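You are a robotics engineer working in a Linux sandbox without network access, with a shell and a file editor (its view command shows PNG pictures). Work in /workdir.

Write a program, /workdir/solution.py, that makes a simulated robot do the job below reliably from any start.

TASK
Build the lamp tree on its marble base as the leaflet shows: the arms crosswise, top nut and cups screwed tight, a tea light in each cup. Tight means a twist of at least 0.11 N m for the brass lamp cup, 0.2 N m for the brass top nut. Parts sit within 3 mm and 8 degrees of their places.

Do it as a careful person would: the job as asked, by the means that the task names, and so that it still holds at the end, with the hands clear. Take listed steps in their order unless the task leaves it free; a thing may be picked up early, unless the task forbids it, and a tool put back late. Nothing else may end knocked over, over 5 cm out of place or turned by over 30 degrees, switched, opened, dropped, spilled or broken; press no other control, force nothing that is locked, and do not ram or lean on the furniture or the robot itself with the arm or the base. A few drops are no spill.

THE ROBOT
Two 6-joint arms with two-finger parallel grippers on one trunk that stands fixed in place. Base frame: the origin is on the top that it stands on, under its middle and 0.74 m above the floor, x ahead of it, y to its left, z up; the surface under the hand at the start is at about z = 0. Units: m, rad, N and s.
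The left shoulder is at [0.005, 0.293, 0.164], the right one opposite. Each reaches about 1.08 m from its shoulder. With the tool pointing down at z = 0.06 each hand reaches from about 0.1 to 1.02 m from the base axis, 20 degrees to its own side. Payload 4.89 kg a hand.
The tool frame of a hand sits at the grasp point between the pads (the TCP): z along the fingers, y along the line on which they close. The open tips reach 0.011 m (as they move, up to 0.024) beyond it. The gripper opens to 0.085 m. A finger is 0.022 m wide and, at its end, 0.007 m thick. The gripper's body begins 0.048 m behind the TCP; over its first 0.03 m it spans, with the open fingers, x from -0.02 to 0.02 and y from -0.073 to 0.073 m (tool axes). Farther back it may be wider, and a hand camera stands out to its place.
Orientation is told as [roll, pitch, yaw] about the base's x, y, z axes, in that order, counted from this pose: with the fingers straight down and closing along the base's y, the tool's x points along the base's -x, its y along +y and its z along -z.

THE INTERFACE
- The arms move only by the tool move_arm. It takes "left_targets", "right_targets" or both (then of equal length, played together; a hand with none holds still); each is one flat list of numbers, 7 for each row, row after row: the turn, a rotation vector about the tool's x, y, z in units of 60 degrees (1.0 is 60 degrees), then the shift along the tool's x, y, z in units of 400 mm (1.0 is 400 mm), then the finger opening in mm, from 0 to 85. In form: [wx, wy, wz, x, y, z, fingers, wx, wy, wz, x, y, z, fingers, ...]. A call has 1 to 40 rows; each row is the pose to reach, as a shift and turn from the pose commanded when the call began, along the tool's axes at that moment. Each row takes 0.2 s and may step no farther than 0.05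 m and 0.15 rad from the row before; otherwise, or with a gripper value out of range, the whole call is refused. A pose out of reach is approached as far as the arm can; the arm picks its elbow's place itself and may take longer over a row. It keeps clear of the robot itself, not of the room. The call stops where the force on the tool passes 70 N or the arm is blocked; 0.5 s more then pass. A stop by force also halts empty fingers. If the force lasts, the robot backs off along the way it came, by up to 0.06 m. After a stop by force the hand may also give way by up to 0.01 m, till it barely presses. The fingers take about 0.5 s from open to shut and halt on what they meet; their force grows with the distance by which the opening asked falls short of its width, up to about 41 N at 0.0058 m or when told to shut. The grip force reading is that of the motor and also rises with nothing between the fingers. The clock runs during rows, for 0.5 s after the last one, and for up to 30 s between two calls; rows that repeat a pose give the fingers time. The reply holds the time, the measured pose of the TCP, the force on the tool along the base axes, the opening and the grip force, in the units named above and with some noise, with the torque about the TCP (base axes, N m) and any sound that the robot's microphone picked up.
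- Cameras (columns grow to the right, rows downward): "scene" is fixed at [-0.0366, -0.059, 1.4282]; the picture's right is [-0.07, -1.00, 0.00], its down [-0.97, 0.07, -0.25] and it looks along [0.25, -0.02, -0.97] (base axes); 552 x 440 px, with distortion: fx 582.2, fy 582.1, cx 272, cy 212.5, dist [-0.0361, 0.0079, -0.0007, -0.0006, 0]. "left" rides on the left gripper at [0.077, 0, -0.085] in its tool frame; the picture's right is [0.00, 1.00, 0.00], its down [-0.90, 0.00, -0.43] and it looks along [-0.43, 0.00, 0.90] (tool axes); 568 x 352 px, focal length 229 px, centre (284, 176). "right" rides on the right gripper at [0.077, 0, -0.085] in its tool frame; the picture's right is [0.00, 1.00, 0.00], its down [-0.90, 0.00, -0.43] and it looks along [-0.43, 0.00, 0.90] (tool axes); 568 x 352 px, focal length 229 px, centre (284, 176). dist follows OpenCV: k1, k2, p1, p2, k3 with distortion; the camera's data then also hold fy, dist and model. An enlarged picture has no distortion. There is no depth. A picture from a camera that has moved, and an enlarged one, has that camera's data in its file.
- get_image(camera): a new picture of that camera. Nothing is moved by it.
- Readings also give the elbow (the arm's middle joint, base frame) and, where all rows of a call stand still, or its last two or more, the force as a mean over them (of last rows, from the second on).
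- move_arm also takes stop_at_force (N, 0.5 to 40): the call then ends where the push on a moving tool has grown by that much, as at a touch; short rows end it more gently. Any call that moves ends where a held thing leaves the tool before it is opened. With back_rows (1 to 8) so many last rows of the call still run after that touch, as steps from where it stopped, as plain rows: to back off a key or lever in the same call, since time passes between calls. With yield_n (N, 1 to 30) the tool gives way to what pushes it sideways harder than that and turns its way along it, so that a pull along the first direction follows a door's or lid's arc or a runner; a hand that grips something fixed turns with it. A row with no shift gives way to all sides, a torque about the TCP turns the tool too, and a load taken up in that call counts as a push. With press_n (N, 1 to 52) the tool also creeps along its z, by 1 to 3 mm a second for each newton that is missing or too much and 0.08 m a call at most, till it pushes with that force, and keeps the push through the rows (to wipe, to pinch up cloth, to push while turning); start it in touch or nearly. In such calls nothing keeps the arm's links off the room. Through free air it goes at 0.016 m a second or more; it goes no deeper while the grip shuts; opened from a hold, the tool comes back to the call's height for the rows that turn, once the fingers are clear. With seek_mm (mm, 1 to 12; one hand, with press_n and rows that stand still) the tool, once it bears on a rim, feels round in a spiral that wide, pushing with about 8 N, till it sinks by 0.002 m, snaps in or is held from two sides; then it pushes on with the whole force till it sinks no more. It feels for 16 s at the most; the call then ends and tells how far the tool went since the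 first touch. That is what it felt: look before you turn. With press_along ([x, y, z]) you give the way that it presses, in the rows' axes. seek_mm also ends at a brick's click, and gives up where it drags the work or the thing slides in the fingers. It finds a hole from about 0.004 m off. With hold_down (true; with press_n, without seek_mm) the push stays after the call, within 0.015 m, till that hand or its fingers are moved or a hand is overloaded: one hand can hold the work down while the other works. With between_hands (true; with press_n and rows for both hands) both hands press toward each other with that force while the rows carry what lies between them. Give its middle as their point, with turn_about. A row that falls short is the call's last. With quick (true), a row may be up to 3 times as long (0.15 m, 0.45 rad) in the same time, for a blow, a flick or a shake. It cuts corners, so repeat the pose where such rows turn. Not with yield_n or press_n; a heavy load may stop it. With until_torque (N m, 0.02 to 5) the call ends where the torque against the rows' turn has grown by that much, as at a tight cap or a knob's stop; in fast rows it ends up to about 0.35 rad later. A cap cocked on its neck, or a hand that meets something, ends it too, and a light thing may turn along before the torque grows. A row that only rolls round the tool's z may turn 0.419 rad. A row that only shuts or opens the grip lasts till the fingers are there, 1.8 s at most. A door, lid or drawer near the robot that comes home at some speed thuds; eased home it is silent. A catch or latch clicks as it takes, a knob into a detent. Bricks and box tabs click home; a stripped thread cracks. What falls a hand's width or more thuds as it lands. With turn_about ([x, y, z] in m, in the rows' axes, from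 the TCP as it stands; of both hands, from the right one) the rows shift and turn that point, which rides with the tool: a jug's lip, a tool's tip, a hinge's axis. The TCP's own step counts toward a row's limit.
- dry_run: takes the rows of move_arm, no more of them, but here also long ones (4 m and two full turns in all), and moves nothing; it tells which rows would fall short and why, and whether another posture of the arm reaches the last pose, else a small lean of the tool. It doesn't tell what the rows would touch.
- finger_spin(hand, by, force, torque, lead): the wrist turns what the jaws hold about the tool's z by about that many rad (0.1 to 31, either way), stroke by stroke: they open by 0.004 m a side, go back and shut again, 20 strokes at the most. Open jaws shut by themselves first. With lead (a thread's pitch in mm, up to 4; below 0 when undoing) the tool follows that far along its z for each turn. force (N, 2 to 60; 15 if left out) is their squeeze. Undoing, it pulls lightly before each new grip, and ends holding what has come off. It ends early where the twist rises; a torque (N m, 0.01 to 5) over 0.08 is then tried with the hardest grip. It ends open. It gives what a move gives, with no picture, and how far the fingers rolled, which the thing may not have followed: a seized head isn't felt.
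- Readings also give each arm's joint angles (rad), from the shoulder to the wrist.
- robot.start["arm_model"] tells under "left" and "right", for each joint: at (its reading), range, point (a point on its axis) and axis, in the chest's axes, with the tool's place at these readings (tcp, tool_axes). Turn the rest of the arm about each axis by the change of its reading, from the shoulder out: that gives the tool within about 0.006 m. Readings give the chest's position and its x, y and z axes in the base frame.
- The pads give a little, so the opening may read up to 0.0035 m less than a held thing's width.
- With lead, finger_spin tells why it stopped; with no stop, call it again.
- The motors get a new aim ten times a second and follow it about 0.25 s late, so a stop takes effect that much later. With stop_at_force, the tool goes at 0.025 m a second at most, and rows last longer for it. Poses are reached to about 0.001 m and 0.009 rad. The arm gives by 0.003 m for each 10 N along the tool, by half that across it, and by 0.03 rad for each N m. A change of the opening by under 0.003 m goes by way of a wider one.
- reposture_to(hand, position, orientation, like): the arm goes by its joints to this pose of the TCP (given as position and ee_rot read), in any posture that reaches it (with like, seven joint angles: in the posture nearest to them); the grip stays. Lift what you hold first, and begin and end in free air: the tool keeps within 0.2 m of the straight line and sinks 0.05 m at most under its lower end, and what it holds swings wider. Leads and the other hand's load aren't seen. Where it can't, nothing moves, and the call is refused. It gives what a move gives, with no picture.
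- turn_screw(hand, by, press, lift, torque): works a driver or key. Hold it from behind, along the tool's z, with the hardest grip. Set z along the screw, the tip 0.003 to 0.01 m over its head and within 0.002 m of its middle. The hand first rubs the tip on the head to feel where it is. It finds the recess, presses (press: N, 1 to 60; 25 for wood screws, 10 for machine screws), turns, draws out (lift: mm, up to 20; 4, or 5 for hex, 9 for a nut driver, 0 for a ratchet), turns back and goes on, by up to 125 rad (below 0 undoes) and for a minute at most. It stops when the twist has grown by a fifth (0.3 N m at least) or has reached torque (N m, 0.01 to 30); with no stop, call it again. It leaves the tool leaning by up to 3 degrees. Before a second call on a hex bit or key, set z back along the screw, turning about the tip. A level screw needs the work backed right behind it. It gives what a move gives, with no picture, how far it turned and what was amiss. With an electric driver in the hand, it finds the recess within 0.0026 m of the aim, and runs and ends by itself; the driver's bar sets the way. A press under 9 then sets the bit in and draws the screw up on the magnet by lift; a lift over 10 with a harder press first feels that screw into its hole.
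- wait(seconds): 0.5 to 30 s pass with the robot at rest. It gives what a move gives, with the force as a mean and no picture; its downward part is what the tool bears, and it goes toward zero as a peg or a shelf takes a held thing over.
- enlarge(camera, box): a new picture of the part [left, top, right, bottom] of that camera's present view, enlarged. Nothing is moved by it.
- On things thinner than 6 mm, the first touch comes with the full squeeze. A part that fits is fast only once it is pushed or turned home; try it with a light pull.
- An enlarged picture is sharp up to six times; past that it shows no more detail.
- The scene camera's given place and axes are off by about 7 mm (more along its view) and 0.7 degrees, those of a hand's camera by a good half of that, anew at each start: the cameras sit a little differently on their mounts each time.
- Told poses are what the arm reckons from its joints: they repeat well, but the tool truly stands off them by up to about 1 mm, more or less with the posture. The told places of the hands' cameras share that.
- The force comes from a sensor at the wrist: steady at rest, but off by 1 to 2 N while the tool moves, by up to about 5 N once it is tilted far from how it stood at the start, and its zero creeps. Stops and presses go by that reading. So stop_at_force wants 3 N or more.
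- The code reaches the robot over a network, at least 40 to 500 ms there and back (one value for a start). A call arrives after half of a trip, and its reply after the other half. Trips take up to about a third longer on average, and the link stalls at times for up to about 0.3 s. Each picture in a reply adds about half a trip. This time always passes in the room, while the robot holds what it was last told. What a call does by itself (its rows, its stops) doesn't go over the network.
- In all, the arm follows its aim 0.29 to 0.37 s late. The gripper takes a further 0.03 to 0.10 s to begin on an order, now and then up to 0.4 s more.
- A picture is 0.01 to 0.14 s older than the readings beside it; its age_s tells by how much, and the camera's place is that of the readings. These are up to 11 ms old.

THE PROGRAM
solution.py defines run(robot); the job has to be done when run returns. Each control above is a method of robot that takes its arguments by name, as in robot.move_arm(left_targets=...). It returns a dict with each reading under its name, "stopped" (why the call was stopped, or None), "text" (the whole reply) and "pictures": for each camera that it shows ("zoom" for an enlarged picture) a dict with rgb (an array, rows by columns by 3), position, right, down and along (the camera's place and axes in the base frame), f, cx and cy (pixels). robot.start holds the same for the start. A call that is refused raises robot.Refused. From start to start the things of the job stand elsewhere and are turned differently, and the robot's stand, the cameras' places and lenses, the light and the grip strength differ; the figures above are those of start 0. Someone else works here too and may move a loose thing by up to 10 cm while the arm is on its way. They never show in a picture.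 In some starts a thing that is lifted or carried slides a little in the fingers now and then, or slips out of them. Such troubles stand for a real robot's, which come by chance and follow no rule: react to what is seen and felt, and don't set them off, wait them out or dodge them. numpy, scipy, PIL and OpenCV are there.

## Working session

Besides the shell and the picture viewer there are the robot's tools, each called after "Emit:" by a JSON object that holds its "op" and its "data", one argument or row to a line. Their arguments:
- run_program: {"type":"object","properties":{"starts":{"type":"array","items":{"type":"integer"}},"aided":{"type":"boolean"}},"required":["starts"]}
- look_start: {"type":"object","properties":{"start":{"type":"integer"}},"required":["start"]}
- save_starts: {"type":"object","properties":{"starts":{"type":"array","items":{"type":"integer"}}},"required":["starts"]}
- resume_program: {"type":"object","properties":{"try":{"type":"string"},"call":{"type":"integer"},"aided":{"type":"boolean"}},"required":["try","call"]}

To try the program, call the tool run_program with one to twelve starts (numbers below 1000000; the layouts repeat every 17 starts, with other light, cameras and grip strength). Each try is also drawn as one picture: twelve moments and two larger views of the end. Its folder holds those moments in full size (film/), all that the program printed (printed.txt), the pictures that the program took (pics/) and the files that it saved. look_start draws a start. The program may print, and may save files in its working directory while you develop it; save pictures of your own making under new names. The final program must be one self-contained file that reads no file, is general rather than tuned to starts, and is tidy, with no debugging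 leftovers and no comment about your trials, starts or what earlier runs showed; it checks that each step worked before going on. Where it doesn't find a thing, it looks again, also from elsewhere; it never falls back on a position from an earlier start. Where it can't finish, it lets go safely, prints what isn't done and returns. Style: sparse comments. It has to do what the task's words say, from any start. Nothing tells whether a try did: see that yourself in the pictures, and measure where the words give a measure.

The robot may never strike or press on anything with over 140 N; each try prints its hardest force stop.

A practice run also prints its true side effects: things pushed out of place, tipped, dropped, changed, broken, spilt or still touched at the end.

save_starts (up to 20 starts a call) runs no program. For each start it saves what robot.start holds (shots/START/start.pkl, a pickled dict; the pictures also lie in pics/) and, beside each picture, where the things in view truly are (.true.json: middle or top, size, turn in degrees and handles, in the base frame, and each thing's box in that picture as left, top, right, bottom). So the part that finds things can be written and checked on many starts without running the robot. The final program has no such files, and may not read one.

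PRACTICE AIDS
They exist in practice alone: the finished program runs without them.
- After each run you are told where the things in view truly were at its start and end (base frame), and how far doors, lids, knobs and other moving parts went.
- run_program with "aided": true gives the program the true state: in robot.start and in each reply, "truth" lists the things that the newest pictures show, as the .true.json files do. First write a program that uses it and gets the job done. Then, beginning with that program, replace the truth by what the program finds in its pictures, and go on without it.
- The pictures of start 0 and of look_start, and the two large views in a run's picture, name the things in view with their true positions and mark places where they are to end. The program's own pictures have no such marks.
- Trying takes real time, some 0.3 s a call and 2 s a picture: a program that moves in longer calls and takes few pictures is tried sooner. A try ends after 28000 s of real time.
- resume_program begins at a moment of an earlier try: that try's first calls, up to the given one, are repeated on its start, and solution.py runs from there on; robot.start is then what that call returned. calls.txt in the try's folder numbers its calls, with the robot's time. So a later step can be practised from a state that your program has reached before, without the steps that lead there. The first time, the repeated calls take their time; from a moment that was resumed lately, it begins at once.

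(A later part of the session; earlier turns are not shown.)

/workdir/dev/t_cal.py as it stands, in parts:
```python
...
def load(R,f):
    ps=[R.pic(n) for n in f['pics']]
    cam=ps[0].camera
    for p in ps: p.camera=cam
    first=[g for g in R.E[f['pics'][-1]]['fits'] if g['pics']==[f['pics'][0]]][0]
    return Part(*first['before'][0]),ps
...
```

View /tmp/v108.png

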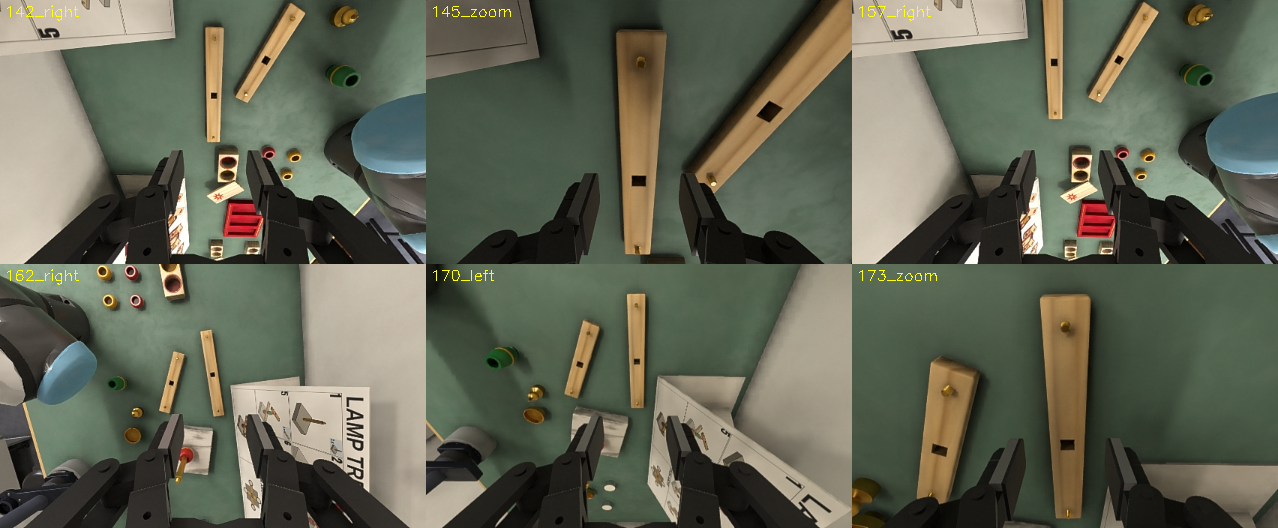

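Emit:
{"op": "run_program", "data": {
  "starts": [117,118,119,120,121,122,123,124,125,126,127,131]
}}

```text
start 117: the program ran to its end; ended at 1796 s after 1124 calls; force stops 0; side effects: none; picture: runs/052_start117/film.png
truly, at the start (base frame, m): marble lamp base middle [0.264, 0.091, 0.084], turned -70.0 degrees; red bead middle [0.117, 0.196, 0.02], turned -72.0 degrees; long lamp arm middle [0.442, 0.318, 0.012], turned 92.0 degrees; tea light middle [0.563, -0.347, 0.009], turned 78.0 degrees; tea light middle [0.487, -0.187, 0.009], turned 75.0 degrees; green bead middle [0.322, 0.381, 0.028], turned 106.0 degrees; short lamp arm middle [0.322, 0.305, 0.012], turned 167.0 degrees; tea light middle [0.26, -0.1, 0.009], turned 156.0 degrees; tea light middle [0.354, -0.147, 0.009], turned 155.0 degrees; brass lamp cup middle [0.327, -0.295, 0.012], turned 50.0 degrees; brass lamp cup middle [0.348, -0.042, 0.012], turned -71.0 degrees; brass lamp cup middle [0.377, -0.218, 0.012], turned -107.0 degrees; brass top nut middle [0.387, 0.218, 0.023], turned 178.0 degrees; lamp tree leaflet middle [0.635, 0.0, 0.133], turned -90.0 degrees
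truly, at the end (base frame, m): marble lamp base middle [0.264, 0.091, 0.084], turned -73.0 degrees; red bead middle [0.263, 0.091, 0.052], turned -77.0 degrees; long lamp arm middle [0.264, 0.091, 0.083], turned 104.0 degrees; tea light middle [0.197, 0.075, 0.178], turned 79.0 degrees; tea light middle [0.24, 0.189, 0.109], turned 165.0 degrees; green bead middle [0.264, 0.091, 0.114], turned 99.0 degrees; short lamp arm middle [0.264, 0.091, 0.153], turned -167.0 degrees; tea light middle [0.33, 0.107, 0.178], turned 155.0 degrees; tea light middle [0.288, -0.006, 0.109], turned 155.0 degrees; brass lamp cup middle [0.287, -0.006, 0.099], turned 124.0 degrees; brass lamp cup middle [0.197, 0.075, 0.168], turned 93.0 degrees; brass lamp cup middle [0.24, 0.188, 0.099], turned -139.0 degrees; brass lamp cup middle [0.33, 0.107, 0.168], turned -62.0 degrees; brass top nut middle [0.264, 0.091, 0.18], turned 128.0 degrees
The lamp tree is finished.

start 118: the program ran to its end; ended at 1838 s after 1212 calls; force stops 0; side effects: none; picture: runs/052_start118/film.png
truly, at the start (base frame, m): marble lamp base middle [0.408, -0.034, 0.084], turned 38.0 degrees; red bead middle [0.334, 0.314, 0.02], turned -119.0 degrees; long lamp arm middle [0.472, 0.314, 0.012], turned 53.0 degrees; tea light middle [0.326, -0.304, 0.009], turned -48.0 degrees; tea light middle [0.448, -0.375, 0.009], turned 32.0 degrees; green bead middle [0.213, 0.303, 0.028], turned 26.0 degrees; short lamp arm middle [0.192, 0.029, 0.012], turned -169.0 degrees; tea light middle [0.276, -0.066, 0.009], turned -29.0 degrees; brass lamp cup middle [0.537, -0.268, 0.012], turned 80.0 degrees; brass lamp cup middle [0.287, -0.225, 0.012], turned -15.0 degrees; brass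 lamp cup middle [0.409, -0.255, 0.012], turned 28.0 degrees; brass lamp cup middle [0.257, -0.366, 0.012], turned 0.0 degrees; brass top nut middle [0.5, 0.12, 0.023], turned -39.0 degrees; lamp tree leaflet middle [0.633, -0.014, 0.133], turned -90.0 degrees
truly, at the end (base frame, m): marble lamp base middle [0.408, -0.034, 0.084], turned 38.0 degrees; red bead middle [0.409, -0.033, 0.052], turned -122.0 degrees; long lamp arm middle [0.408, -0.034, 0.083], turned 34.0 degrees; tea light middle [0.326, -0.089, 0.109], turned -48.0 degrees; tea light middle [0.491, 0.022, 0.109], turned 33.0 degrees; green bead middle [0.408, -0.034, 0.114], turned 22.0 degrees; short lamp arm middle [0.408, -0.034, 0.153], turned 123.0 degrees; tea light middle [0.371, 0.024, 0.178], turned -114.0 degrees; tea light middle [0.445, -0.09, 0.178], turned -178.0 degrees; brass lamp cup middle [0.446, -0.09, 0.168], turned 125.0 degrees; brass lamp cup middle [0.491, 0.022, 0.099], turned -15.0 degrees; brass lamp cup middle [0.325, -0.089, 0.099], turned 50.0 degrees; brass lamp cup middle [0.371, 0.023, 0.168], turned 83.0 degrees; brass top nut middle [0.408, -0.034, 0.18], turned -90.0 degrees
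truly, parts that move: painted swivel lid turns from 0 (shut) to 135 (open) degrees: 130 at the start, 130 to 130 on the way, 130 at the end
The lamp tree is finished.

start 119: the program ran to its end; ended at 1828 s after 1222 calls; force stops 0; side effects: none; picture: runs/052_start119/film.png
truly, at the start (base frame, m): marble lamp base middle [0.24, 0.041, 0.084], turned 9.0 degrees; red bead middle [0.455, -0.113, 0.02], turned -78.0 degrees; long lamp arm middle [0.466, 0.266, 0.012], turned -96.0 degrees; tea light middle [0.325, -0.443, 0.009], turned -79.0 degrees; tea light middle [0.291, -0.11, 0.009], turned -174.0 degrees; green bead middle [0.407, 0.076, 0.028], turned 136.0 degrees; short lamp arm middle [0.33, 0.224, 0.012], turned 8.0 degrees; tea light middle [0.531, -0.337, 0.009], turned 42.0 degrees; tea light middle [0.413, -0.194, 0.009], turned 24.0 degrees; brass lamp cup middle [0.408, -0.399, 0.012], turned 79.0 degrees; brass lamp cup middle [0.273, -0.2, 0.012], turned 55.0 degrees; brass lamp cup middle [0.297, -0.286, 0.012], turned 93.0 degrees; brass lamp cup middle [0.404, -0.026, 0.012], turned 145.0 degrees; brass top nut middle [0.493, 0.067, 0.023], turned -28.0 degrees; lamp tree leaflet middle [0.635, 0.0, 0.133], turned -90.0 degrees
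truly, at the end (base frame, m): marble lamp base middle [0.239, 0.04, 0.084], turned 9.0 degrees; red bead middle [0.24, 0.04, 0.052], turned -80.0 degrees; long lamp arm middle [0.24, 0.04, 0.083], turned -85.0 degrees; tea light middle [0.172, 0.035, 0.178], turned -87.0 degrees; tea light middle [0.231, 0.14, 0.109], turned 178.0 degrees; green bead middle [0.239, 0.039, 0.114], turned 125.0 degrees; short lamp arm middle [0.239, 0.04, 0.153], turned 5.0 degrees; tea light middle [0.308, 0.045, 0.178], turned 41.0 degrees; tea light middle [0.248, -0.059, 0.109], turned 22.0 degrees; brass lamp cup middle [0.172, 0.035, 0.168], turned 87.0 degrees; brass lamp cup middle [0.307, 0.045, 0.168], turned 63.0 degrees; brass lamp cup middle [0.23, 0.14, 0.099], turned 70.0 degrees; brass lamp cup middle [0.249, -0.06, 0.099], turned -156.0 degrees; brass top nut middle [0.239, 0.04, 0.18], turned -167.0 degrees
the fingers missed the cup; trying again
The lamp tree is finished.

start 120: the program ran to its end; ended at 1837 s after 1264 calls; force stops 0; side effects: none; picture: runs/052_start120/film.png
truly, at the start (base frame, m): marble lamp base middle [0.301, -0.02, 0.084], turned -96.0 degrees; red bead middle [0.139, 0.029, 0.02], turned -112.0 degrees; long lamp arm middle [0.453, 0.25, 0.012], turned -76.0 degrees; tea light middle [0.232, -0.402, 0.009], turned 67.0 degrees; tea light middle [0.445, -0.087, 0.009], turned -162.0 degrees; green bead middle [0.351, 0.141, 0.028], turned -21.0 degrees; short lamp arm middle [0.266, 0.233, 0.012], turned -110.0 degrees; tea light middle [0.457, -0.187, 0.009], turned 4.0 degrees; tea light middle [0.255, -0.308, 0.009], turned 85.0 degrees; brass lamp cup middle [0.337, -0.152, 0.012], turned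 -27.0 degrees; brass lamp cup middle [0.35, -0.228, 0.012], turned 75.0 degrees; brass lamp cup middle [0.18, -0.188, 0.012], turned -25.0 degrees; brass top nut middle [0.228, 0.092, 0.023], turned 157.0 degrees; lamp tree leaflet middle [0.626, -0.002, 0.133], turned -89.0 degrees
truly, at the end (base frame, m): marble lamp base middle [0.301, -0.02, 0.084], turned -96.0 degrees; red bead middle [0.3, -0.02, 0.052], turned -115.0 degrees; long lamp arm middle [0.301, -0.02, 0.083], turned -99.0 degrees; tea light middle [0.233, -0.008, 0.178], turned 67.0 degrees; tea light middle [0.284, -0.119, 0.109], turned -147.0 degrees; green bead middle [0.301, -0.02, 0.114], turned -26.0 degrees; short lamp arm middle [0.301, -0.02, 0.153], turned 169.0 degrees; tea light middle [0.316, 0.079, 0.109], turned 4.0 degrees; tea light middle [0.367, -0.033, 0.178], turned 84.0 degrees; brass lamp cup middle [0.317, 0.078, 0.099], turned -29.0 degrees; brass lamp cup middle [0.284, -0.119, 0.099], turned 163.0 degrees; brass lamp cup middle [0.367, -0.033, 0.168], turned 89.0 degrees; brass lamp cup middle [0.234, -0.008, 0.168], turned -112.0 degrees; brass top nut middle [0.301, -0.02, 0.18], turned 135.0 degrees
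The lamp tree is finished.

start 121: the program ran to its end; ended at 1920 s after 1265 calls; force stops 0; side effects: none; picture: runs/052_start121/film.png
truly, at the start (base frame, m): marble lamp base middle [0.325, 0.099, 0.084], turned 84.0 degrees; red bead middle [0.226, 0.249, 0.02], turned -152.0 degrees; long lamp arm middle [0.484, 0.169, 0.012], turned 80.0 degrees; tea light middle [0.411, -0.132, 0.009], turned 49.0 degrees; tea light middle [0.206, -0.375, 0.009], turned -154.0 degrees; green bead middle [0.161, 0.115, 0.028], turned 15.0 degrees; short lamp arm middle [0.406, 0.379, 0.012], turned 6.0 degrees; tea light middle [0.463, -0.353, 0.009], turned 35.0 degrees; tea light middle [0.355, -0.012, 0.009], turned -17.0 degrees; brass lamp cup middle [0.251, -0.287, 0.012], turned -111.0 degrees; brass lamp cup middle [0.263, -0.033, 0.012], turned 146.0 degrees; brass lamp cup middle [0.314, -0.146, 0.012], turned 90.0 degrees; brass lamp cup middle [0.42, -0.215, 0.012], turned -95.0 degrees; brass top nut middle [0.306, 0.223, 0.023], turned 140.0 degrees; lamp tree leaflet middle [0.634, 0.001, 0.133], turned -90.0 degrees; painted pine box middle [0.423, 0.5, 0.013], turned -88.0 degrees
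truly, at the end (base frame, m): marble lamp base middle [0.324, 0.098, 0.084], turned 84.0 degrees; red bead middle [0.324, 0.098, 0.052], turned -155.0 degrees; long lamp arm middle [0.324, 0.098, 0.083], turned 80.0 degrees; tea light middle [0.307, 0.001, 0.109], turned 50.0 degrees; tea light middle [0.391, 0.086, 0.178], turned -154.0 degrees; green bead middle [0.324, 0.098, 0.114], turned 11.0 degrees; short lamp arm middle [0.324, 0.098, 0.153], turned -11.0 degrees; tea light middle [0.342, 0.197, 0.109], turned 57.0 degrees; tea light middle [0.258, 0.111, 0.178], turned -9.0 degrees; brass lamp cup middle [0.391, 0.086, 0.168], turned -153.0 degrees; brass lamp cup middle [0.257, 0.111, 0.168], turned -103.0 degrees; brass lamp cup middle [0.342, 0.197, 0.099], turned -140.0 degrees; brass lamp cup middle [0.307, 0.0, 0.099], turned -35.0 degrees; brass top nut middle [0.324, 0.098, 0.18], turned -109.0 degrees
truly, parts that move: painted swivel lid turns from 0 (shut) to 135 (open) degrees: 130 at the start, 130 to 130 on the way, 130 at the end
the short arm slipped out of the fingers; trying again
the cup slipped out of the fingers; trying again
The lamp tree is finished.

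start 122: the program ran to its end; ended at 2302 s after 1534 calls; force stops 0; side effects: none; picture: runs/052_start122/film.png
truly, at the start (base frame, m): marble lamp base middle [0.37, -0.012, 0.084], turned -85.0 degrees; red bead middle [0.244, 0.389, 0.02], turned 87.0 degrees; long lamp arm middle [0.449, 0.276, 0.012], turned -83.0 degrees; tea light middle [0.21, -0.029, 0.009], turned -54.0 degrees; tea light middle [0.449, -0.219, 0.009], turned -62.0 degrees; green bead middle [0.139, 0.147, 0.028], turned 142.0 degrees; short lamp arm middle [0.323, 0.312, 0.012], turned -109.0 degrees; tea light middle [0.434, -0.128, 0.009], turned -2.0 degrees; tea light middle [0.087, -0.266, 0.009], turned -129.0 degrees; brass lamp cup middle [0.241, -0.169, 0.012], turned -104.0 degrees; brass lamp cup middle [0.337, -0.14, 0.012], turned 40.0 degrees; brass lamp cup middle [0.302, -0.337, 0.012], turned 154.0 degrees; brass lamp cup middle [0.487, 0.004, 0.012], turned 17.0 degrees; brass top nut middle [0.312, 0.107, 0.023], turned 44.0 degrees; lamp tree leaflet middle [0.635, 0.0, 0.133], turned -90.0 degrees; painted pine box middle [0.423, 0.5, 0.013], turned -88.0 degrees
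truly, at the end (base frame, m): marble lamp base middle [0.37, -0.012, 0.084], turned -85.0 degrees; red bead middle [0.37, -0.012, 0.052], turned 86.0 degrees; long lamp arm middle [0.37, -0.012, 0.083], turned 2.0 degrees; tea light middle [0.368, 0.057, 0.178], turned -76.0 degrees; tea light middle [0.269, -0.015, 0.109], turned -63.0 degrees; green bead middle [0.37, -0.011, 0.114], turned 139.0 degrees; short lamp arm middle [0.37, -0.012, 0.153], turned -89.0 degrees; tea light middle [0.371, -0.079, 0.178], turned -2.0 degrees; tea light middle [0.47, -0.008, 0.109], turned -158.0 degrees; brass lamp cup middle [0.469, -0.008, 0.099], turned 151.0 degrees; brass lamp cup middle [0.371, -0.08, 0.168], turned 25.0 degrees; brass lamp cup middle [0.27, -0.015, 0.099], turned 168.0 degrees; brass lamp cup middle [0.368, 0.056, 0.168], turned -72.0 degrees; brass top nut middle [0.37, -0.012, 0.18], turned -75.0 degrees
truly, parts that move: painted swivel lid turns from 0 (shut) to 135 (open) degrees: 130 at the start, 130 to 130 on the way, 130 at the end
the cup could not be picked up; trying again
The lamp tree is finished.

start 123: the program ran to its end; ended at 2259 s after 1545 calls; force stops 0; side effects: none; picture: runs/052_start123/film.png
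truly, at the start (base frame, m): marble lamp base middle [0.183, -0.039, 0.084], turned 167.0 degrees; red bead middle [0.392, 0.095, 0.02], turned 93.0 degrees; long lamp arm middle [0.479, 0.16, 0.012], turned -87.0 degrees; tea light middle [0.316, -0.261, 0.009], turned -171.0 degrees; tea light middle [0.137, -0.247, 0.009], turned -142.0 degrees; green bead middle [0.244, 0.153, 0.028], turned -100.0 degrees; short lamp arm middle [0.363, 0.243, 0.012], turned -98.0 degrees; tea light middle [0.303, -0.096, 0.009], turned 42.0 degrees; tea light middle [0.415, -0.28, 0.009], turned 95.0 degrees; brass lamp cup middle [0.4, -0.06, 0.012], turned 95.0 degrees; brass lamp cup middle [0.598, -0.292, 0.012], turned 68.0 degrees; brass lamp cup middle [0.321, 0.025, 0.012], turned 86.0 degrees; brass lamp cup middle [0.348, -0.366, 0.012], turned 141.0 degrees; brass top nut middle [0.121, 0.16, 0.023], turned 27.0 degrees; lamp tree leaflet middle [0.635, 0.0, 0.133], turned -90.0 degrees
truly, at the end (base frame, m): marble lamp base middle [0.183, -0.04, 0.084], turned 167.0 degrees; red bead middle [0.183, -0.04, 0.052], turned 90.0 degrees; long lamp arm middle [0.183, -0.04, 0.083], turned -107.0 degrees; tea light middle [0.154, -0.135, 0.109], turned 108.0 degrees; tea light middle [0.119, -0.02, 0.178], turned -142.0 degrees; green bead middle [0.183, -0.04, 0.114], turned -103.0 degrees; short lamp arm middle [0.183, -0.04, 0.153], turned -17.0 degrees; tea light middle [0.248, -0.06, 0.178], turned 35.0 degrees; tea light middle [0.211, 0.057, 0.109], turned 116.0 degrees; brass lamp cup middle [0.211, 0.056, 0.099], turned 129.0 degrees; brass lamp cup middle [0.248, -0.06, 0.168], turned 55.0 degrees; brass lamp cup middle [0.154, -0.135, 0.099], turned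 43.0 degrees; brass lamp cup middle [0.118, -0.019, 0.168], turned 127.0 degrees; brass top nut middle [0.183, -0.04, 0.18], turned 108.0 degrees
the green bead jammed on its way down; trying again
The lamp tree is finished.

start 124: the program ran to its end; ended at 1647 s after 1104 calls; force stops 0; side effects: none; picture: runs/052_start124/film.png
truly, at the start (base frame, m): marble lamp base middle [0.278, 0.026, 0.084], turned 91.0 degrees; red bead middle [0.146, 0.096, 0.02], turned 6.0 degrees; long lamp arm middle [0.447, 0.188, 0.012], turned 98.0 degrees; tea light middle [0.082, -0.095, 0.009], turned -25.0 degrees; tea light middle [0.18, -0.236, 0.009], turned -104.0 degrees; green bead middle [0.397, -0.072, 0.028], turned 120.0 degrees; short lamp arm middle [0.36, 0.243, 0.012], turned 87.0 degrees; tea light middle [0.449, -0.287, 0.009], turned 37.0 degrees; tea light middle [0.228, -0.125, 0.009], turned 81.0 degrees; brass lamp cup middle [0.369, -0.285, 0.012], turned 166.0 degrees; brass lamp cup middle [0.595, -0.338, 0.012], turned -69.0 degrees; brass lamp cup middle [0.351, -0.149, 0.012], turned 129.0 degrees; brass lamp cup middle [0.254, -0.209, 0.012], turned -81.0 degrees; brass top nut middle [0.294, 0.297, 0.023], turned -116.0 degrees; lamp tree leaflet middle [0.632, -0.001, 0.133], turned -89.0 degrees
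truly, at the end (base frame, m): marble lamp base middle [0.278, 0.026, 0.084], turned 91.0 degrees; red bead middle [0.278, 0.027, 0.052], turned 4.0 degrees; long lamp arm middle [0.278, 0.026, 0.083], turned 88.0 degrees; tea light middle [0.346, 0.022, 0.178], turned -24.0 degrees; tea light middle [0.21, 0.031, 0.178], turned -103.0 degrees; green bead middle [0.278, 0.026, 0.114], turned 116.0 degrees; short lamp arm middle [0.278, 0.026, 0.153], turned -4.0 degrees; tea light middle [0.274, -0.073, 0.109], turned 67.0 degrees; tea light middle [0.281, 0.126, 0.109], turned 80.0 degrees; brass lamp cup middle [0.274, -0.074, 0.099], turned -120.0 degrees; brass lamp cup middle [0.346, 0.022, 0.168], turned -107.0 degrees; brass lamp cup middle [0.282, 0.126, 0.099], turned -97.0 degrees; brass lamp cup middle [0.21, 0.03, 0.168], turned -66.0 degrees; brass top nut middle [0.278, 0.026, 0.18], turned -140.0 degrees
The lamp tree is finished.

start 125: the program ran to its end; ended at 1712 s after 1105 calls; force stops 0; side effects: none; picture: runs/052_start125/film.png
truly, at the start (base frame, m): marble lamp base middle [0.347, 0.045, 0.084], turned 76.0 degrees; red bead middle [0.331, -0.115, 0.02], turned -108.0 degrees; long lamp arm middle [0.418, 0.307, 0.012], turned 92.0 degrees; tea light middle [0.337, -0.359, 0.009], turned -117.0 degrees; tea light middle [0.215, -0.102, 0.009], turned -43.0 degrees; green bead middle [0.193, 0.254, 0.028], turned 68.0 degrees; short lamp arm middle [0.329, 0.237, 0.012], turned 67.0 degrees; tea light middle [0.137, -0.197, 0.009], turned 172.0 degrees; tea light middle [0.357, -0.217, 0.009], turned 124.0 degrees; brass lamp cup middle [0.222, -0.182, 0.012], turned 165.0 degrees; brass lamp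 cup middle [0.221, -0.35, 0.012], turned 61.0 degrees; brass lamp cup middle [0.201, 0.106, 0.012], turned -144.0 degrees; brass lamp cup middle [0.276, -0.259, 0.012], turned 147.0 degrees; brass top nut middle [0.222, 0.168, 0.023], turned 90.0 degrees; lamp tree leaflet middle [0.585, 0.0, 0.133], turned -90.0 degrees
truly, at the end (base frame, m): marble lamp base middle [0.346, 0.045, 0.084], turned 77.0 degrees; red bead middle [0.346, 0.045, 0.052], turned -110.0 degrees; long lamp arm middle [0.346, 0.045, 0.083], turned 73.0 degrees; tea light middle [0.412, 0.025, 0.178], turned -120.0 degrees; tea light middle [0.376, 0.141, 0.109], turned -27.0 degrees; green bead middle [0.347, 0.045, 0.114], turned 64.0 degrees; short lamp arm middle [0.346, 0.045, 0.153], turned -18.0 degrees; tea light middle [0.282, 0.066, 0.178], turned 173.0 degrees; tea light middle [0.317, -0.051, 0.109], turned 118.0 degrees; brass lamp cup middle [0.411, 0.025, 0.168], turned 65.0 degrees; brass lamp cup middle [0.282, 0.066, 0.168], turned -1.0 degrees; brass lamp cup middle [0.375, 0.141, 0.099], turned -149.0 degrees; brass lamp cup middle [0.317, -0.05, 0.099], turned -155.0 degrees; brass top nut middle [0.346, 0.045, 0.18], turned 33.0 degrees
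the cup slipped out of the fingers; trying again
the cup slipped out of the fingers; trying again
The lamp tree is finished.

start 126: the program ran to its end; ended at 1943 s after 1193 calls; force stops 0; side effects: none; picture: runs/052_start126/film.png
truly, at the start (base frame, m): marble lamp base middle [0.256, -0.063, 0.084], turned 79.0 degrees; red bead middle [0.184, 0.127, 0.02], turned 4.0 degrees; long lamp arm middle [0.289, 0.311, 0.012], turned 10.0 degrees; tea light middle [0.106, -0.279, 0.009], turned 143.0 degrees; tea light middle [0.271, -0.205, 0.009], turned -126.0 degrees; green bead middle [0.282, 0.132, 0.028], turned -100.0 degrees; short lamp arm middle [0.357, 0.143, 0.012], turned 93.0 degrees; tea light middle [0.396, -0.13, 0.009], turned -53.0 degrees; tea light middle [0.332, -0.282, 0.009], turned 81.0 degrees; brass lamp cup middle [0.479, -0.052, 0.012], turned -150.0 degrees; brass lamp cup middle [0.226, -0.307, 0.012], turned 44.0 degrees; brass lamp cup middle [0.373, -0.044, 0.012], turned -2.0 degrees; brass lamp cup middle [0.366, -0.47, 0.012], turned -24.0 degrees; brass top nut middle [0.487, 0.22, 0.023], turned 63.0 degrees; lamp tree leaflet middle [0.635, -0.05, 0.133], turned -90.0 degrees
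truly, at the end (base frame, m): marble lamp base middle [0.255, -0.063, 0.084], turned 78.0 degrees; red bead middle [0.255, -0.064, 0.052], turned 23.0 degrees; long lamp arm middle [0.255, -0.063, 0.083], turned 76.0 degrees; tea light middle [0.279, 0.033, 0.109], turned 151.0 degrees; tea light middle [0.19, -0.044, 0.178], turned -127.0 degrees; green bead middle [0.255, -0.064, 0.114], turned -104.0 degrees; short lamp arm middle [0.255, -0.063, 0.153], turned 164.0 degrees; tea light middle [0.23, -0.16, 0.109], turned -60.0 degrees; tea light middle [0.321, -0.083, 0.178], turned 70.0 degrees; brass lamp cup middle [0.23, -0.16, 0.099], turned -86.0 degrees; brass lamp cup middle [0.32, -0.082, 0.168], turned 21.0 degrees; brass lamp cup middle [0.19, -0.045, 0.168], turned 149.0 degrees; brass lamp cup middle [0.28, 0.034, 0.099], turned -155.0 degrees; brass top nut middle [0.255, -0.063, 0.18], turned -52.0 degrees
the fingers missed the cup; trying again
The lamp tree is finished.

start 127: the program ran to its end; ended at 1737 s after 1096 calls; force stops 0; side effects: none; picture: runs/052_start127/film.png
truly, at the start (base frame, m): marble lamp base middle [0.281, -0.019, 0.084], turned -54.0 degrees; long lamp arm middle [0.409, 0.159, 0.012], turned -86.0 degrees; tea light middle [0.233, -0.363, 0.009], turned 130.0 degrees; short lamp arm middle [0.319, 0.223, 0.012], turned -77.0 degrees; tea light middle [0.525, -0.348, 0.009], turned 115.0 degrees; tea light middle [0.42, -0.048, 0.009], turned 41.0 degrees; brass lamp cup middle [0.121, 0.031, 0.012], turned 126.0 degrees; brass lamp cup middle [0.397, -0.196, 0.012], turned 120.0 degrees; brass lamp cup middle [0.353, -0.383, 0.012], turned 7.0 degrees; brass lamp cup middle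 [0.36, -0.275, 0.012], turned 173.0 degrees; brass top nut middle [0.212, 0.361, 0.023], turned 115.0 degrees; lamp tree leaflet middle [0.583, -0.084, 0.133], turned -91.0 degrees
truly, at the end (base frame, m): marble lamp base middle [0.28, -0.019, 0.084], turned -54.0 degrees; red bead middle [0.28, -0.019, 0.052], turned -139.0 degrees; long lamp arm middle [0.28, -0.019, 0.083], turned 32.0 degrees; tea light middle [0.245, 0.039, 0.178], turned 131.0 degrees; tea light middle [0.316, -0.078, 0.178], turned 156.0 degrees; green bead middle [0.28, -0.019, 0.114], turned -28.0 degrees; short lamp arm middle [0.28, -0.019, 0.153], turned -58.0 degrees; tea light middle [0.365, 0.034, 0.109], turned 93.0 degrees; tea light middle [0.196, -0.073, 0.109], turned 41.0 degrees; brass lamp cup middle [0.244, 0.038, 0.168], turned 14.0 degrees; brass lamp cup middle [0.365, 0.034, 0.099], turned 37.0 degrees; brass lamp cup middle [0.196, -0.073, 0.099], turned 29.0 degrees; brass lamp cup middle [0.316, -0.077, 0.168], turned 112.0 degrees; brass top nut middle [0.28, -0.019, 0.18], turned 94.0 degrees
The lamp tree is finished.

start 131: the program ran to its end; ended at 1952 s after 1300 calls; force stops 0; side effects: none; picture: runs/052_start131/film.png
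truly, at the start (base frame, m): marble lamp base middle [0.295, -0.286, 0.084], turned -94.0 degrees; red bead middle [0.176, -0.338, 0.02], turned -116.0 degrees; long lamp arm middle [0.534, -0.032, 0.012], turned 4.0 degrees; tea light middle [0.313, -0.424, 0.009], turned -112.0 degrees; tea light middle [0.321, -0.682, 0.009], turned -107.0 degrees; green bead middle [0.463, -0.219, 0.028], turned -161.0 degrees; short lamp arm middle [0.334, -0.114, 0.012], turned 70.0 degrees; tea light middle [0.474, -0.361, 0.009], turned -90.0 degrees; tea light middle [0.338, -0.605, 0.009], turned -11.0 degrees; brass lamp cup middle [0.152, -0.636, 0.012], turned -99.0 degrees; brass lamp cup middle [0.175, -0.717, 0.012], turned -23.0 degrees; brass lamp cup middle [0.24, -0.496, 0.012], turned -48.0 degrees; brass lamp cup middle [0.362, -0.535, 0.012], turned -65.0 degrees; brass top nut middle [0.254, -0.095, 0.023], turned 28.0 degrees; red pot middle [0.323, 0.155, 0.009], turned -90.0 degrees; painted pine box middle [0.423, 0.2, 0.013], turned -88.0 degrees
truly, at the end (base frame, m): marble lamp base middle [0.294, -0.286, 0.084], turned -94.0 degrees; red bead middle [0.294, -0.285, 0.052], turned -132.0 degrees; long lamp arm middle [0.294, -0.286, 0.083], turned 83.0 degrees; tea light middle [0.361, -0.296, 0.178], turned -90.0 degrees; tea light middle [0.28, -0.386, 0.109], turned -71.0 degrees; green bead middle [0.294, -0.285, 0.114], turned -164.0 degrees; short lamp arm middle [0.294, -0.286, 0.153], turned 172.0 degrees; tea light middle [0.308, -0.186, 0.109], turned -90.0 degrees; tea light middle [0.227, -0.277, 0.178], turned -33.0 degrees; brass lamp cup middle [0.361, -0.295, 0.168], turned -134.0 degrees; brass lamp cup middle [0.281, -0.385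, 0.099], turned -9.0 degrees; brass lamp cup middle [0.307, -0.187, 0.099], turned 161.0 degrees; brass lamp cup middle [0.227, -0.277, 0.168], turned -92.0 degrees; brass top nut middle [0.294, -0.286, 0.18], turned 8.0 degrees
truly, parts that move: painted swivel lid turns from 0 (shut) to 135 (open) degrees: 130 at the start, 130 to 130 on the way, 130 at the end
the cup slipped out of the fingers; trying again
The lamp tree is finished.
```

```bash
cd /workdir && cat > dev/lst.py <<'E'
import glob,json,os,sys,numpy as np
run,a,b=sys.argv[1],int(sys.argv[2]),int(sys.argv[3])
fs=sorted(glob.glob(f'/workdir/runs/{run}/pics/*.png'),key=lambda f:int(os.path.basename(f).split('_')[0]))
out=[]
for f in fs:
    n=int(os.path.basename(f).split('_')[0])
    if a<=n<=b:
        p=json.load(open(f[:-4]+'.json'))['position']; out.append(f"{os.path.basename(f)[:-4]}({p[0]:.2f},{p[1]:.2f},{p[2]:.2f})")
print(' '.join(out))
E
cat > dev/sheet.py <<'E'
import sys,cv2,numpy as np
run=sys.argv[1]; ims=[]
for n in sys.argv[2:]:
    im=cv2.resize(cv2.imread(f'/workdir/runs/{run}/pics/{n}.png'),(426,264)); cv2.putText(im,n,(4,16),0,0.5,(0,255,255),1); ims.append(im)
while len(ims)%3: ims.append(ims[0]*0)
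cv2.imwrite('/tmp/sheet.png',np.vstack([np.hstack(ims[i:i+3]) for i in range(0,len(ims),3)]))
E
python3 dev/lst.py 052_start122 430 1150; echo; python3 dev/lst.py 052_start123 190 520
```

```text
489_zoom(0.32,0.05,0.34) 495_right(0.23,-0.34,0.35) 498_zoom(0.23,-0.34,0.17) 515_right(0.30,0.12,0.36) 519_zoom(0.23,-0.07,0.24) 522_zoom(0.21,0.01,0.24) 525_zoom(0.20,-0.04,0.24) 535_zoom(0.31,0.05,0.26) 591_zoom(0.33,-0.06,0.26) 599_left(0.17,-0.16,0.35) 602_zoom(0.17,-0.16,0.18) 614_left(0.55,0.06,0.36) 617_zoom(0.46,0.08,0.24) 621_zoom(0.53,0.03,0.24) 624_zoom(0.50,0.06,0.24) 635_zoom(0.54,-0.04,0.26) 715_zoom(0.41,0.04,0.26) 721_left(0.32,-0.07,0.35) 724_zoom(0.32,-0.07,0.17) 734_left(0.37,0.01,0.36) 737_zoom(0.33,-0.02,0.31) 740_zoom(0.41,-0.02,0.31) 744_zoom(0.37,-0.00,0.31) 758_zoom(0.44,-0.04,0.33) 844_zoom(0.32,-0.02,0.32) 849_left(0.48,-0.00,0.38) 853_zoom(0.48,-0.00,0.20) 858_left(0.50,-0.05,0.48) 861_left(0.39,0.08,0.48) 866_left(0.45,0.52,0.48) 867_zoom(0.45,0.52,0.48) 872_right(0.45,-0.23,0.48) 878_left(0.34,0.78,0.48) 879_zoom(0.34,0.78,0.48) 880_zoom(0.34,0.78,0.48) 881_zoom(0.34,0.78,0.48) 885_right(0.28,-0.05,0.48) 886_zoom(0.28,-0.05,0.48) 890_left(0.45,0.29,0.48) 894_right(0.45,-0.36,0.48) 895_zoom(0.45,-0.36,0.48) 901_left(0.48,-0.00,0.38) 906_zoom(0.48,-0.00,0.20) 910_left(0.50,-0.05,0.48) 914_left(0.39,0.08,0.48) 918_left(0.45,0.52,0.48) 919_zoom(0.45,0.52,0.48) 924_right(0.45,-0.23,0.48) 929_left(0.45,0.78,0.48) 933_right(0.28,-0.05,0.48) 934_zoom(0.28,-0.05,0.48) 939_left(0.45,0.29,0.48) 946_right(0.45,-0.36,0.48) 947_zoom(0.45,-0.36,0.48) 953_left(0.48,-0.00,0.38) 957_zoom(0.48,-0.00,0.20) 961_left(0.50,-0.05,0.48) 964_left(0.39,0.08,0.48) 967_left(0.45,0.52,0.49) 968_zoom(0.45,0.52,0.49) 974_right(0.45,-0.23,0.48) 978_left(0.45,0.78,0.49) 981_left(0.28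,0.73,0.48) 982_zoom(0.28,0.73,0.48) 983_zoom(0.28,0.73,0.48) 984_zoom(0.28,0.73,0.48) 989_right(0.28,-0.05,0.48) 990_zoom(0.28,-0.05,0.48) 996_left(0.45,0.29,0.48) 1001_right(0.45,-0.36,0.48) 1002_zoom(0.45,-0.36,0.48) 1007_left(0.48,-0.00,0.38) 1011_zoom(0.48,-0.00,0.20) 1015_left(0.50,-0.05,0.48) 1018_left(0.39,0.08,0.48) 1022_left(0.45,0.52,0.48) 1023_zoom(0.45,0.52,0.48) 1029_right(0.45,-0.23,0.48) 1034_left(0.45,0.91,0.49) 1038_left(0.28,0.86,0.48) 1039_zoom(0.28,0.86,0.48) 1040_zoom(0.28,0.86,0.48) 1041_zoom(0.28,0.86,0.48) 1045_right(0.28,-0.05,0.48) 1046_zoom(0.28,-0.05,0.48) 1050_left(0.45,0.29,0.48) 1055_right(0.45,-0.36,0.48) 1056_zoom(0.45,-0.36,0.48) 1062_left(0.48,-0.00,0.38) 1066_zoom(0.48,-0.00,0.20) 1070_left(0.50,-0.05,0.48) 1073_left(0.39,0.08,0.48) 1077_left(0.45,0.52,0.48) 1078_zoom(0.45,0.52,0.48) 1084_right(0.45,-0.23,0.48) 1091_left(0.45,0.91,0.49) 1095_left(0.28,0.86,0.48) 1096_zoom(0.28,0.86,0.48) 1097_zoom(0.28,0.86,0.48) 1098_zoom(0.28,0.86,0.48) 1104_right(0.28,-0.05,0.48) 1105_zoom(0.28,-0.05,0.48) 1109_left(0.45,0.29,0.49) 1115_right(0.45,-0.36,0.48) 1116_zoom(0.45,-0.36,0.48) 1121_left(0.48,-0.00,0.38) 1125_zoom(0.48,-0.00,0.20) 1129_left(0.50,-0.05,0.48) 1133_left(0.39,0.08,0.48) 1137_left(0.45,0.52,0.48) 1138_zoom(0.45,0.52,0.48) 1145_right(0.45,-0.23,0.48)

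202_zoom(0.21,0.10,0.30) 208_right(0.25,0.15,0.38) 211_zoom(0.25,0.15,0.21) 222_right(0.33,-0.04,0.39) 225_zoom(0.21,-0.09,0.35) 229_zoom(0.23,-0.01,0.35) 232_zoom(0.18,-0.04,0.35) 254_right(0.33,-0.04,0.39) 257_zoom(0.21,-0.09,0.35) 260_zoom(0.23,-0.01,0.35) 263_zoom(0.18,-0.04,0.35) 283_zoom(0.18,-0.04,0.35) 290_left(0.35,0.17,0.35) 294_zoom(0.35,0.17,0.17) 304_left(0.26,0.09,0.36) 307_zoom(0.25,-0.01,0.31) 310_zoom(0.23,-0.09,0.31) 313_zoom(0.26,-0.06,0.31) 328_zoom(0.26,-0.06,0.31) 333_left(0.20,0.14,0.35) 336_zoom(0.20,0.14,0.17) 347_left(0.13,0.04,0.36) 350_zoom(0.14,0.02,0.31) 353_zoom(0.22,0.02,0.31) 357_zoom(0.18,0.04,0.31) 368_zoom(0.24,-0.09,0.35) 489_zoom(0.21,0.03,0.35) 494_left(0.35,0.10,0.35) 497_zoom(0.35,0.10,0.18) 515_left(0.25,0.15,0.36) 520_zoom(0.19,-0.07,0.24)
```

```bash
cd /workdir && python3 dev/lst.py 052_start122 1150 1400; python3 dev/sheet.py 052_start122 849_left 853_zoom 858_left 1034_left 1125_zoom 1121_left; cat src/i_scene.py
```

```text
1151_left(0.45,0.91,0.48) 1155_left(0.28,0.86,0.48) 1156_zoom(0.28,0.86,0.48) 1157_zoom(0.28,0.86,0.48) 1158_zoom(0.28,0.86,0.48) 1164_right(0.28,-0.05,0.48) 1165_zoom(0.28,-0.05,0.48) 1170_left(0.45,0.29,0.48) 1175_right(0.45,-0.36,0.48) 1176_zoom(0.45,-0.36,0.48) 1181_left(0.48,-0.00,0.38) 1185_zoom(0.48,-0.00,0.20) 1189_left(0.50,-0.05,0.48) 1192_left(0.39,0.08,0.48) 1195_left(0.44,0.52,0.48) 1196_zoom(0.44,0.52,0.48) 1202_right(0.45,-0.23,0.48) 1206_left(0.45,0.91,0.48) 1209_left(0.28,0.86,0.48) 1210_zoom(0.28,0.86,0.48) 1211_zoom(0.28,0.86,0.48) 1212_zoom(0.28,0.86,0.48) 1216_right(0.28,-0.05,0.48) 1217_zoom(0.28,-0.05,0.48) 1221_left(0.45,0.29,0.48) 1225_right(0.45,-0.36,0.48) 1226_zoom(0.45,-0.36,0.48) 1232_left(0.48,-0.01,0.38) 1236_zoom(0.48,-0.00,0.20) 1242_left(0.45,-0.00,0.48) 1245_left(0.45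,0.13,0.48) 1246_zoom(0.45,0.13,0.48) 1252_left(0.48,-0.00,0.38) 1256_zoom(0.48,-0.00,0.20) 1265_left(0.44,0.12,0.38) 1268_zoom(0.44,0.12,0.20) 1280_left(0.37,0.13,0.35) 1283_zoom(0.37,0.12,0.18) 1294_left(0.37,0.07,0.36) 1298_zoom(0.33,0.11,0.31) 1303_zoom(0.41,0.11,0.31) 1306_zoom(0.37,0.13,0.31) 1317_zoom(0.44,0.09,0.33)


# ---------------------------------------------------------------- what is where

COUNT = {"red bead": 1, "long arm": 1, "green bead": 1, "short arm": 1, "top nut": 1, "cup": 4, "tea light": 4}
CONVINCING = {**dict.fromkeys(COUNT, 0.57), "top nut": 0.67}  # other small yellow things resemble the nut
CONFIRMING = 0.42
ARM_PLAY = 0.1  # rad
FAINTEST_WICK = 0.08
# How far a part leans once it has fallen over; a cup on its side rolls upright again.
FALLEN = {"red bead": (1.19, np.pi / 2), "green bead": (1.45,), "top nut": (1.78,),
          "cup": (np.pi,), "tea light": (np.pi / 2,)}


def match(picture, part, reach, covers, backdrop=False):
    """Fits a part that lies on the table; tells how well edges and colours then agree with it (0 to 1)."""
    fit([part], [picture], [reach, reach, 0.003, 0, 0, 0.06 if part.upright else 0.35], covers, pivot=part.middle)
    part.place = picture.eye + (part.place - picture.eye) * picture.eye[2] / (picture.eye[2] - part.lowest)
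    part.place[2] -= part.lowest
    support = fit([part], [picture], [0.001, 0.001, 0, 0, 0, 0.01], covers)
    return likeness(picture, part, picture.hidden(covers), backdrop) ** 0.75 * np.sqrt(support)


def match_any_way(picture, part, reach, covers, backdrop):
    """The same for a part that may have fallen over, or rolled up against something."""
    frames = [part.frame if part.upright else np.eye(3)]
    for lean in FALLEN.get(part.kind, ()):
        frames += list(tipped(np.arange(12 if lean < np.pi else 1) * np.pi / 6, lean))
    trials = [Part.resting(part.kind, part.middle, frame) for frame in frames]
    merits = [match(picture, trial, reach + 0.006, covers, backdrop) for trial in trials]
    merit, best = max(zip(merits, trials), key=lambda entry: entry[0] + 0.15 * entry[1].upright)
    if part.kind == "tea light":
        best = max(best, best.flipped(), key=lambda light: wick_contrast(picture, light) or FAINTEST_WICK)
    part.place, part.frame = best.place, best.frame
    return merit


def restack(tree):
    """Centres each part over the post or stud that it sits on."""
    studs = [part.stud(side) for part in tree if part.kind in BAR_REACH for side in (-1, 1)]
    for part in tree[1:]:
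        guide = tree[0].place if part.kind in POST_LEVELS else min(studs, key=lambda stud: np.linalg.norm(stud - part.place))
        part.place = np.r_[guide[:2], part.place[2]]


def fit_tree(tree, picture, reach):
    """Fits the base, then each arm within its play on the post; tells how well all edges then agree (0 to 1)."""
    base, before = tree[0], tree[0].copy()
    fit([base], [picture], [reach, reach, 0, 0, 0, 5 * reach], tree[1:])
    move_together(tree[1:], base.place - before.place, turn_vector(base.frame @ before.frame.T), before.place)
    restack(tree)
    for arm in [part for part in tree if part.kind in BAR_REACH]:
        branch = [arm] + [part for part in tree if part.kind not in POST_LEVELS and 0 < part.place[2] - arm.place[2] < 0.04]
        trial = [part.copy() for part in branch]
        move_together(trial, np.zeros(3), wrap(heading(base.frame) - heading(arm.frame), np.pi / 2) * UP)
        if fit(trial, [picture], [0, 0, 0, 0, 0, ARM_PLAY], [part for part in tree if part not in branch]) > 0.45:
            move_together(branch, np.zeros(3), turn_vector(trial[0].frame @ arm.frame.T))
    edges = Edges(picture, tree)
    return edges.support() if len(edges.points) > 12 else 0.0


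class Scene:
    """The tree, base first, and the loose parts, as last seen."""

    def __init__(self, arms):
        self.table, self.tree, self.loose = Table(arms), [], []
        self.tree_lost, self.last_seen, self.quarter = True, {}, None
        self.upset = False

    def finished_tree(self):
        """The tree as it will stand, as far as that is decided."""
        if self.quarter is None:
            return self.tree
        return self.tree + [seat.stand_in() for seat in planned_seats(self.tree[0], self.quarter)[len(self.tree) - 1:]]

    def lying(self, kind):
        return [part for part in self.loose if part.kind == kind]

    def missing(self):
        present = [part.kind for part in self.tree + self.loose]
        return [kind for kind, count in COUNT.items() if present.count(kind) < count]

    def forget(self, part):
        self.loose.remove(part)
        self.last_seen[part.kind] = part.place

    def look(self, hand, for_loose=True):
        """Brings all that the hand's camera shows up to date; returns the picture."""
        picture = hand.picture()
        self.table.add(picture)
        if self.tree_lost or bare_share(picture, self.tree[0], picture.hidden(self.tree[1:]), margin=0.004) > 0.02:
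            self._find_tree(hand, picture)
        hidden = picture.hidden(self.tree)
        for part in [part for part in self.loose if bare_share(picture, part, hidden) > 0.75]:
            self.forget(part)
        for kind in self.missing() * for_loose:
            self._find_loose(hand, picture, kind)
        self.table.update(self.tree + self.loose)
        return picture

    def _find_tree(self, hand, picture):
        self.tree_lost, trials = True, []
        for guess in [*slab_guesses(picture, picture.hidden()), *self.tree[:1]]:
            if not picture.shows(guess.at(SHAPES["base"][0].rings[2])).any():
                continue
            zoom = hand.picture(guess.surroundings(0.03))
            nearest = wrap(heading(guess.frame) - heading((self.tree or [guess])[0].frame), np.pi / 2)
            for spin in (nearest, nearest - np.copysign(np.pi / 2, nearest))[:1 + (len(self.tree) > 2)]:
                tree = [part.copy() for part in self.tree or [guess]]
                move_together(tree, guess.place - tree[0].place, spin * UP)
                support = fit_tree(tree, zoom, 0.014)
                trials.append((likeness(zoom, tree[0], zoom.hidden(tree[1:])) * np.sqrt(support) - 0.03 * abs(spin), tree))
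            if max(merit for merit, _ in trials) > 0.7:
                break
        merit, tree = max(trials, key=lambda trial: trial[0], default=(0, None))
        if merit > 0.4:
            self.tree, self.tree_lost = self.tree or tree, False
            for part, found in zip(self.tree, tree):
                part.place, part.frame = found.place, found.frame

    def _match(self, picture, part, reach):
        others = [other for other in self.tree + self.loose if other is not part]
        if self.upset:
            return match_any_way(picture, part, reach, others, self.table.backdrop(picture))
        return match(picture, part, reach, others)

    def _find_loose(self, hand, picture, kind):
        hidden, found = picture.hidden(self.tree + self.loose), []
        room = COUNT[kind] - [part.kind for part in self.tree + self.loose + picture.held].count(kind)
        least_size, least_likeness, backdrop = (0.35, 0.2, self.table.backdrop(picture)) if self.upset else (0.6, 0.4, False)
        for part in guesses(picture, kind, hidden | backdrop, least_size) if room else ():
            if shown_share(picture, part, hidden) > 0.8 and likeness(picture, part, hidden, backdrop) > least_likeness:
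                found.append((self._match(hand.picture(part.surroundings(0.025)), part, 0.012), part))
        for merit, part in sorted(found, key=lambda entry: -entry[0]):
            apart = all(np.linalg.norm(part.middle - other.middle) > 0.015 for other in self.loose)
            doubtful = self.upset and self.table.foreign(part.middle)
            if room and merit > CONVINCING[kind] + 0.15 * doubtful and apart:
                self.loose.append(part)
                room -= 1

    def refine(self, hand, part):
        """Measures a loose part from close by, unless the tree hides it; forgets it if it isn't there."""
        zoom = hand.picture(part.surroundings(0.014))
        hidden = zoom.hidden(self.tree)
        if shown_share(zoom, part, hidden) < 0.35 and bare_share(zoom, part, hidden) < 0.2:
            return True
        if self._match(zoom, part, 0.008) < CONFIRMING:
            self.forget(part)
        return part in self.loose
```

View /tmp/sheet.png

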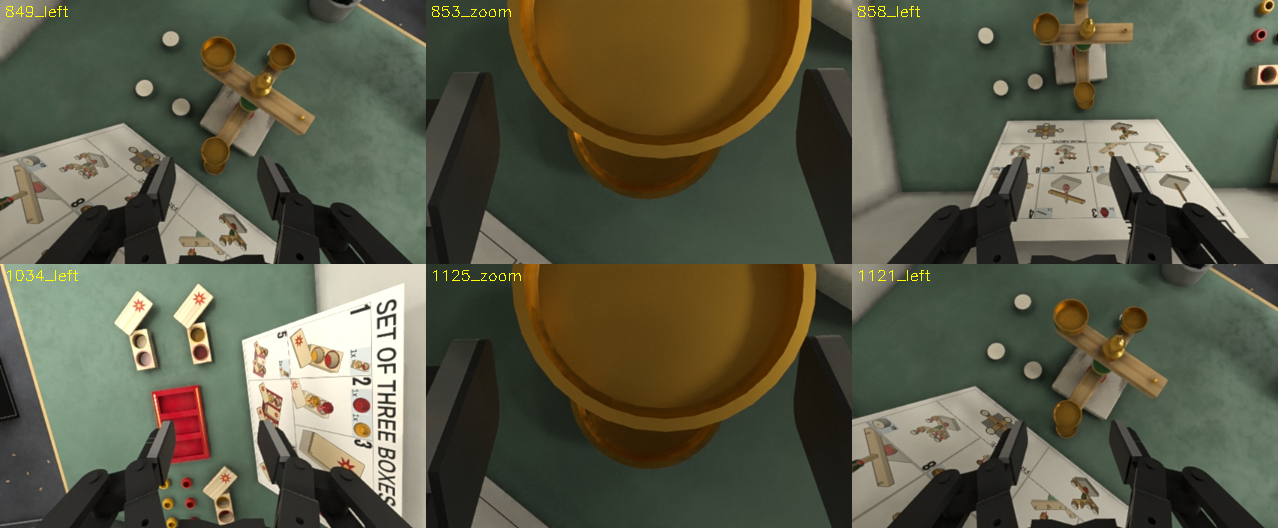

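```bash
cd /workdir && python3 dev/sheet.py 052_start123 225_zoom 229_zoom 232_zoom 257_zoom 260_zoom 263_zoom; grep -n "def shown_share" -A8 src/*.py; grep -n "def bare_share" -A12 src/*.py; grep -n "def likeness" -A22 src/*.py; sed -n 222,250p runs/052_start123/calls.txt | tr '\n' ';'
```

```text
src/f_find.py:54:def shown_share(picture, part, hidden):
src/f_find.py-55-    """How much of the part is not covered; 0 unless all of it is within the picture."""
src/f_find.py-56-    pixels = picture.project(part.at(SHAPES[part.kind][0].rings))
src/f_find.py-57-    if not ((pixels > 2) & (pixels < picture.size - 3)).all():
src/f_find.py-58-        return 0.0
src/f_find.py-59-    return 1 - hidden[grown(painted(picture, part), 2)].mean()
src/f_find.py-60-
src/f_find.py-61-
src/f_find.py-62-def wick_contrast(picture, light):
src/f_find.py:47:def bare_share(picture, part, hidden, margin=0.0):
src/f_find.py-48-    """How much felt shows where the part should be."""
src/f_find.py-49-    core = ~grown(~painted(picture, part), np.clip(margin * picture.scale(part.place), 1, 10))
src/f_find.py-50-    shown = core & ~hidden
src/f_find.py-51-    return (picture.colours[shown] == FELT).sum() / max(shown.sum(), 0.3 * core.sum(), 60)
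src/f_find.py-52-
src/f_find.py-53-
src/f_find.py-54-def shown_share(picture, part, hidden):
src/f_find.py-55-    """How much of the part is not covered; 0 unless all of it is within the picture."""
src/f_find.py-56-    pixels = picture.project(part.at(SHAPES[part.kind][0].rings))
src/f_find.py-57-    if not ((pixels > 2) & (pixels < picture.size - 3)).all():
src/f_find.py-58-        return 0.0
src/f_find.py-59-    return 1 - hidden[grown(painted(picture, part), 2)].mean()
src/f_find.py:37:def likeness(picture, part, hidden, backdrop=False):
src/f_find.py-38-    """How well the picture's colours agree with the part standing free on the felt (0 to 1)."""
src/f_find.py-39-    scale = picture.scale(part.place)
src/f_find.py-40-    near = grown(picture.silhouette([part]), max(1, 0.001 * scale))
src/f_find.py-41-    ring = picture.colours[grown(near, max(2, 0.004 * scale)) & ~(near | hidden | backdrop) & (picture.colours != DARK)]
src/f_find.py-42-    if not len(ring):
src/f_find.py-43-        return 0.0
src/f_find.py-44-    return filling(picture, part, hidden) * np.mean(ring != COLOUR[part.kind]) * min(1, 1.6 * np.mean(ring == FELT))
src/f_find.py-45-
src/f_find.py-46-
src/f_find.py-47-def bare_share(picture, part, hidden, margin=0.0):
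src/f_find.py-48-    """How much felt shows where the part should be."""
src/f_find.py-49-    core = ~grown(~painted(picture, part), np.clip(margin * picture.scale(part.place), 1, 10))
src/f_find.py-50-    shown = core & ~hidden
src/f_find.py-51-    return (picture.colours[shown] == FELT).sum() / max(shown.sum(), 0.3 * core.sum(), 60)
src/f_find.py-52-
src/f_find.py-53-
src/f_find.py-54-def shown_share(picture, part, hidden):
src/f_find.py-55-    """How much of the part is not covered; 0 unless all of it is within the picture."""
src/f_find.py-56-    pixels = picture.project(part.at(SHAPES[part.kind][0].rings))
src/f_find.py-57-    if not ((pixels > 2) & (pixels < picture.size - 3)).all():
src/f_find.py-58-        return 0.0
src/f_find.py-59-    return 1 - hidden[grown(painted(picture, part), 2)].mean()
222 327.0 s wait;223 327.2 s enlarge;224 328.7 s move_arm;225 329.9 s wait;226 330.0 s enlarge;227 331.5 s move_arm;228 332.6 s wait;229 333.7 s move_arm;230 334.9 s wait;231 337.1 s move_arm;232 338.3 s wait;233 343.5 s move_arm;234 344.7 s wait;235 348.1 s move_arm;236 349.2 s wait;237 350.4 s move_arm;238 351.6 s wait;239 353.8 s move_arm;240 354.9 s wait;241 356.2 s move_arm;242 358.2 s move_arm;243 359.3 s wait;244 359.4 s enlarge;245 362.4 s move_arm;246 363.5 s move_arm;247 366.5 s move_arm;248 369.8 s move_arm;249 370.8 s move_arm;250 371.9 s wait;
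```

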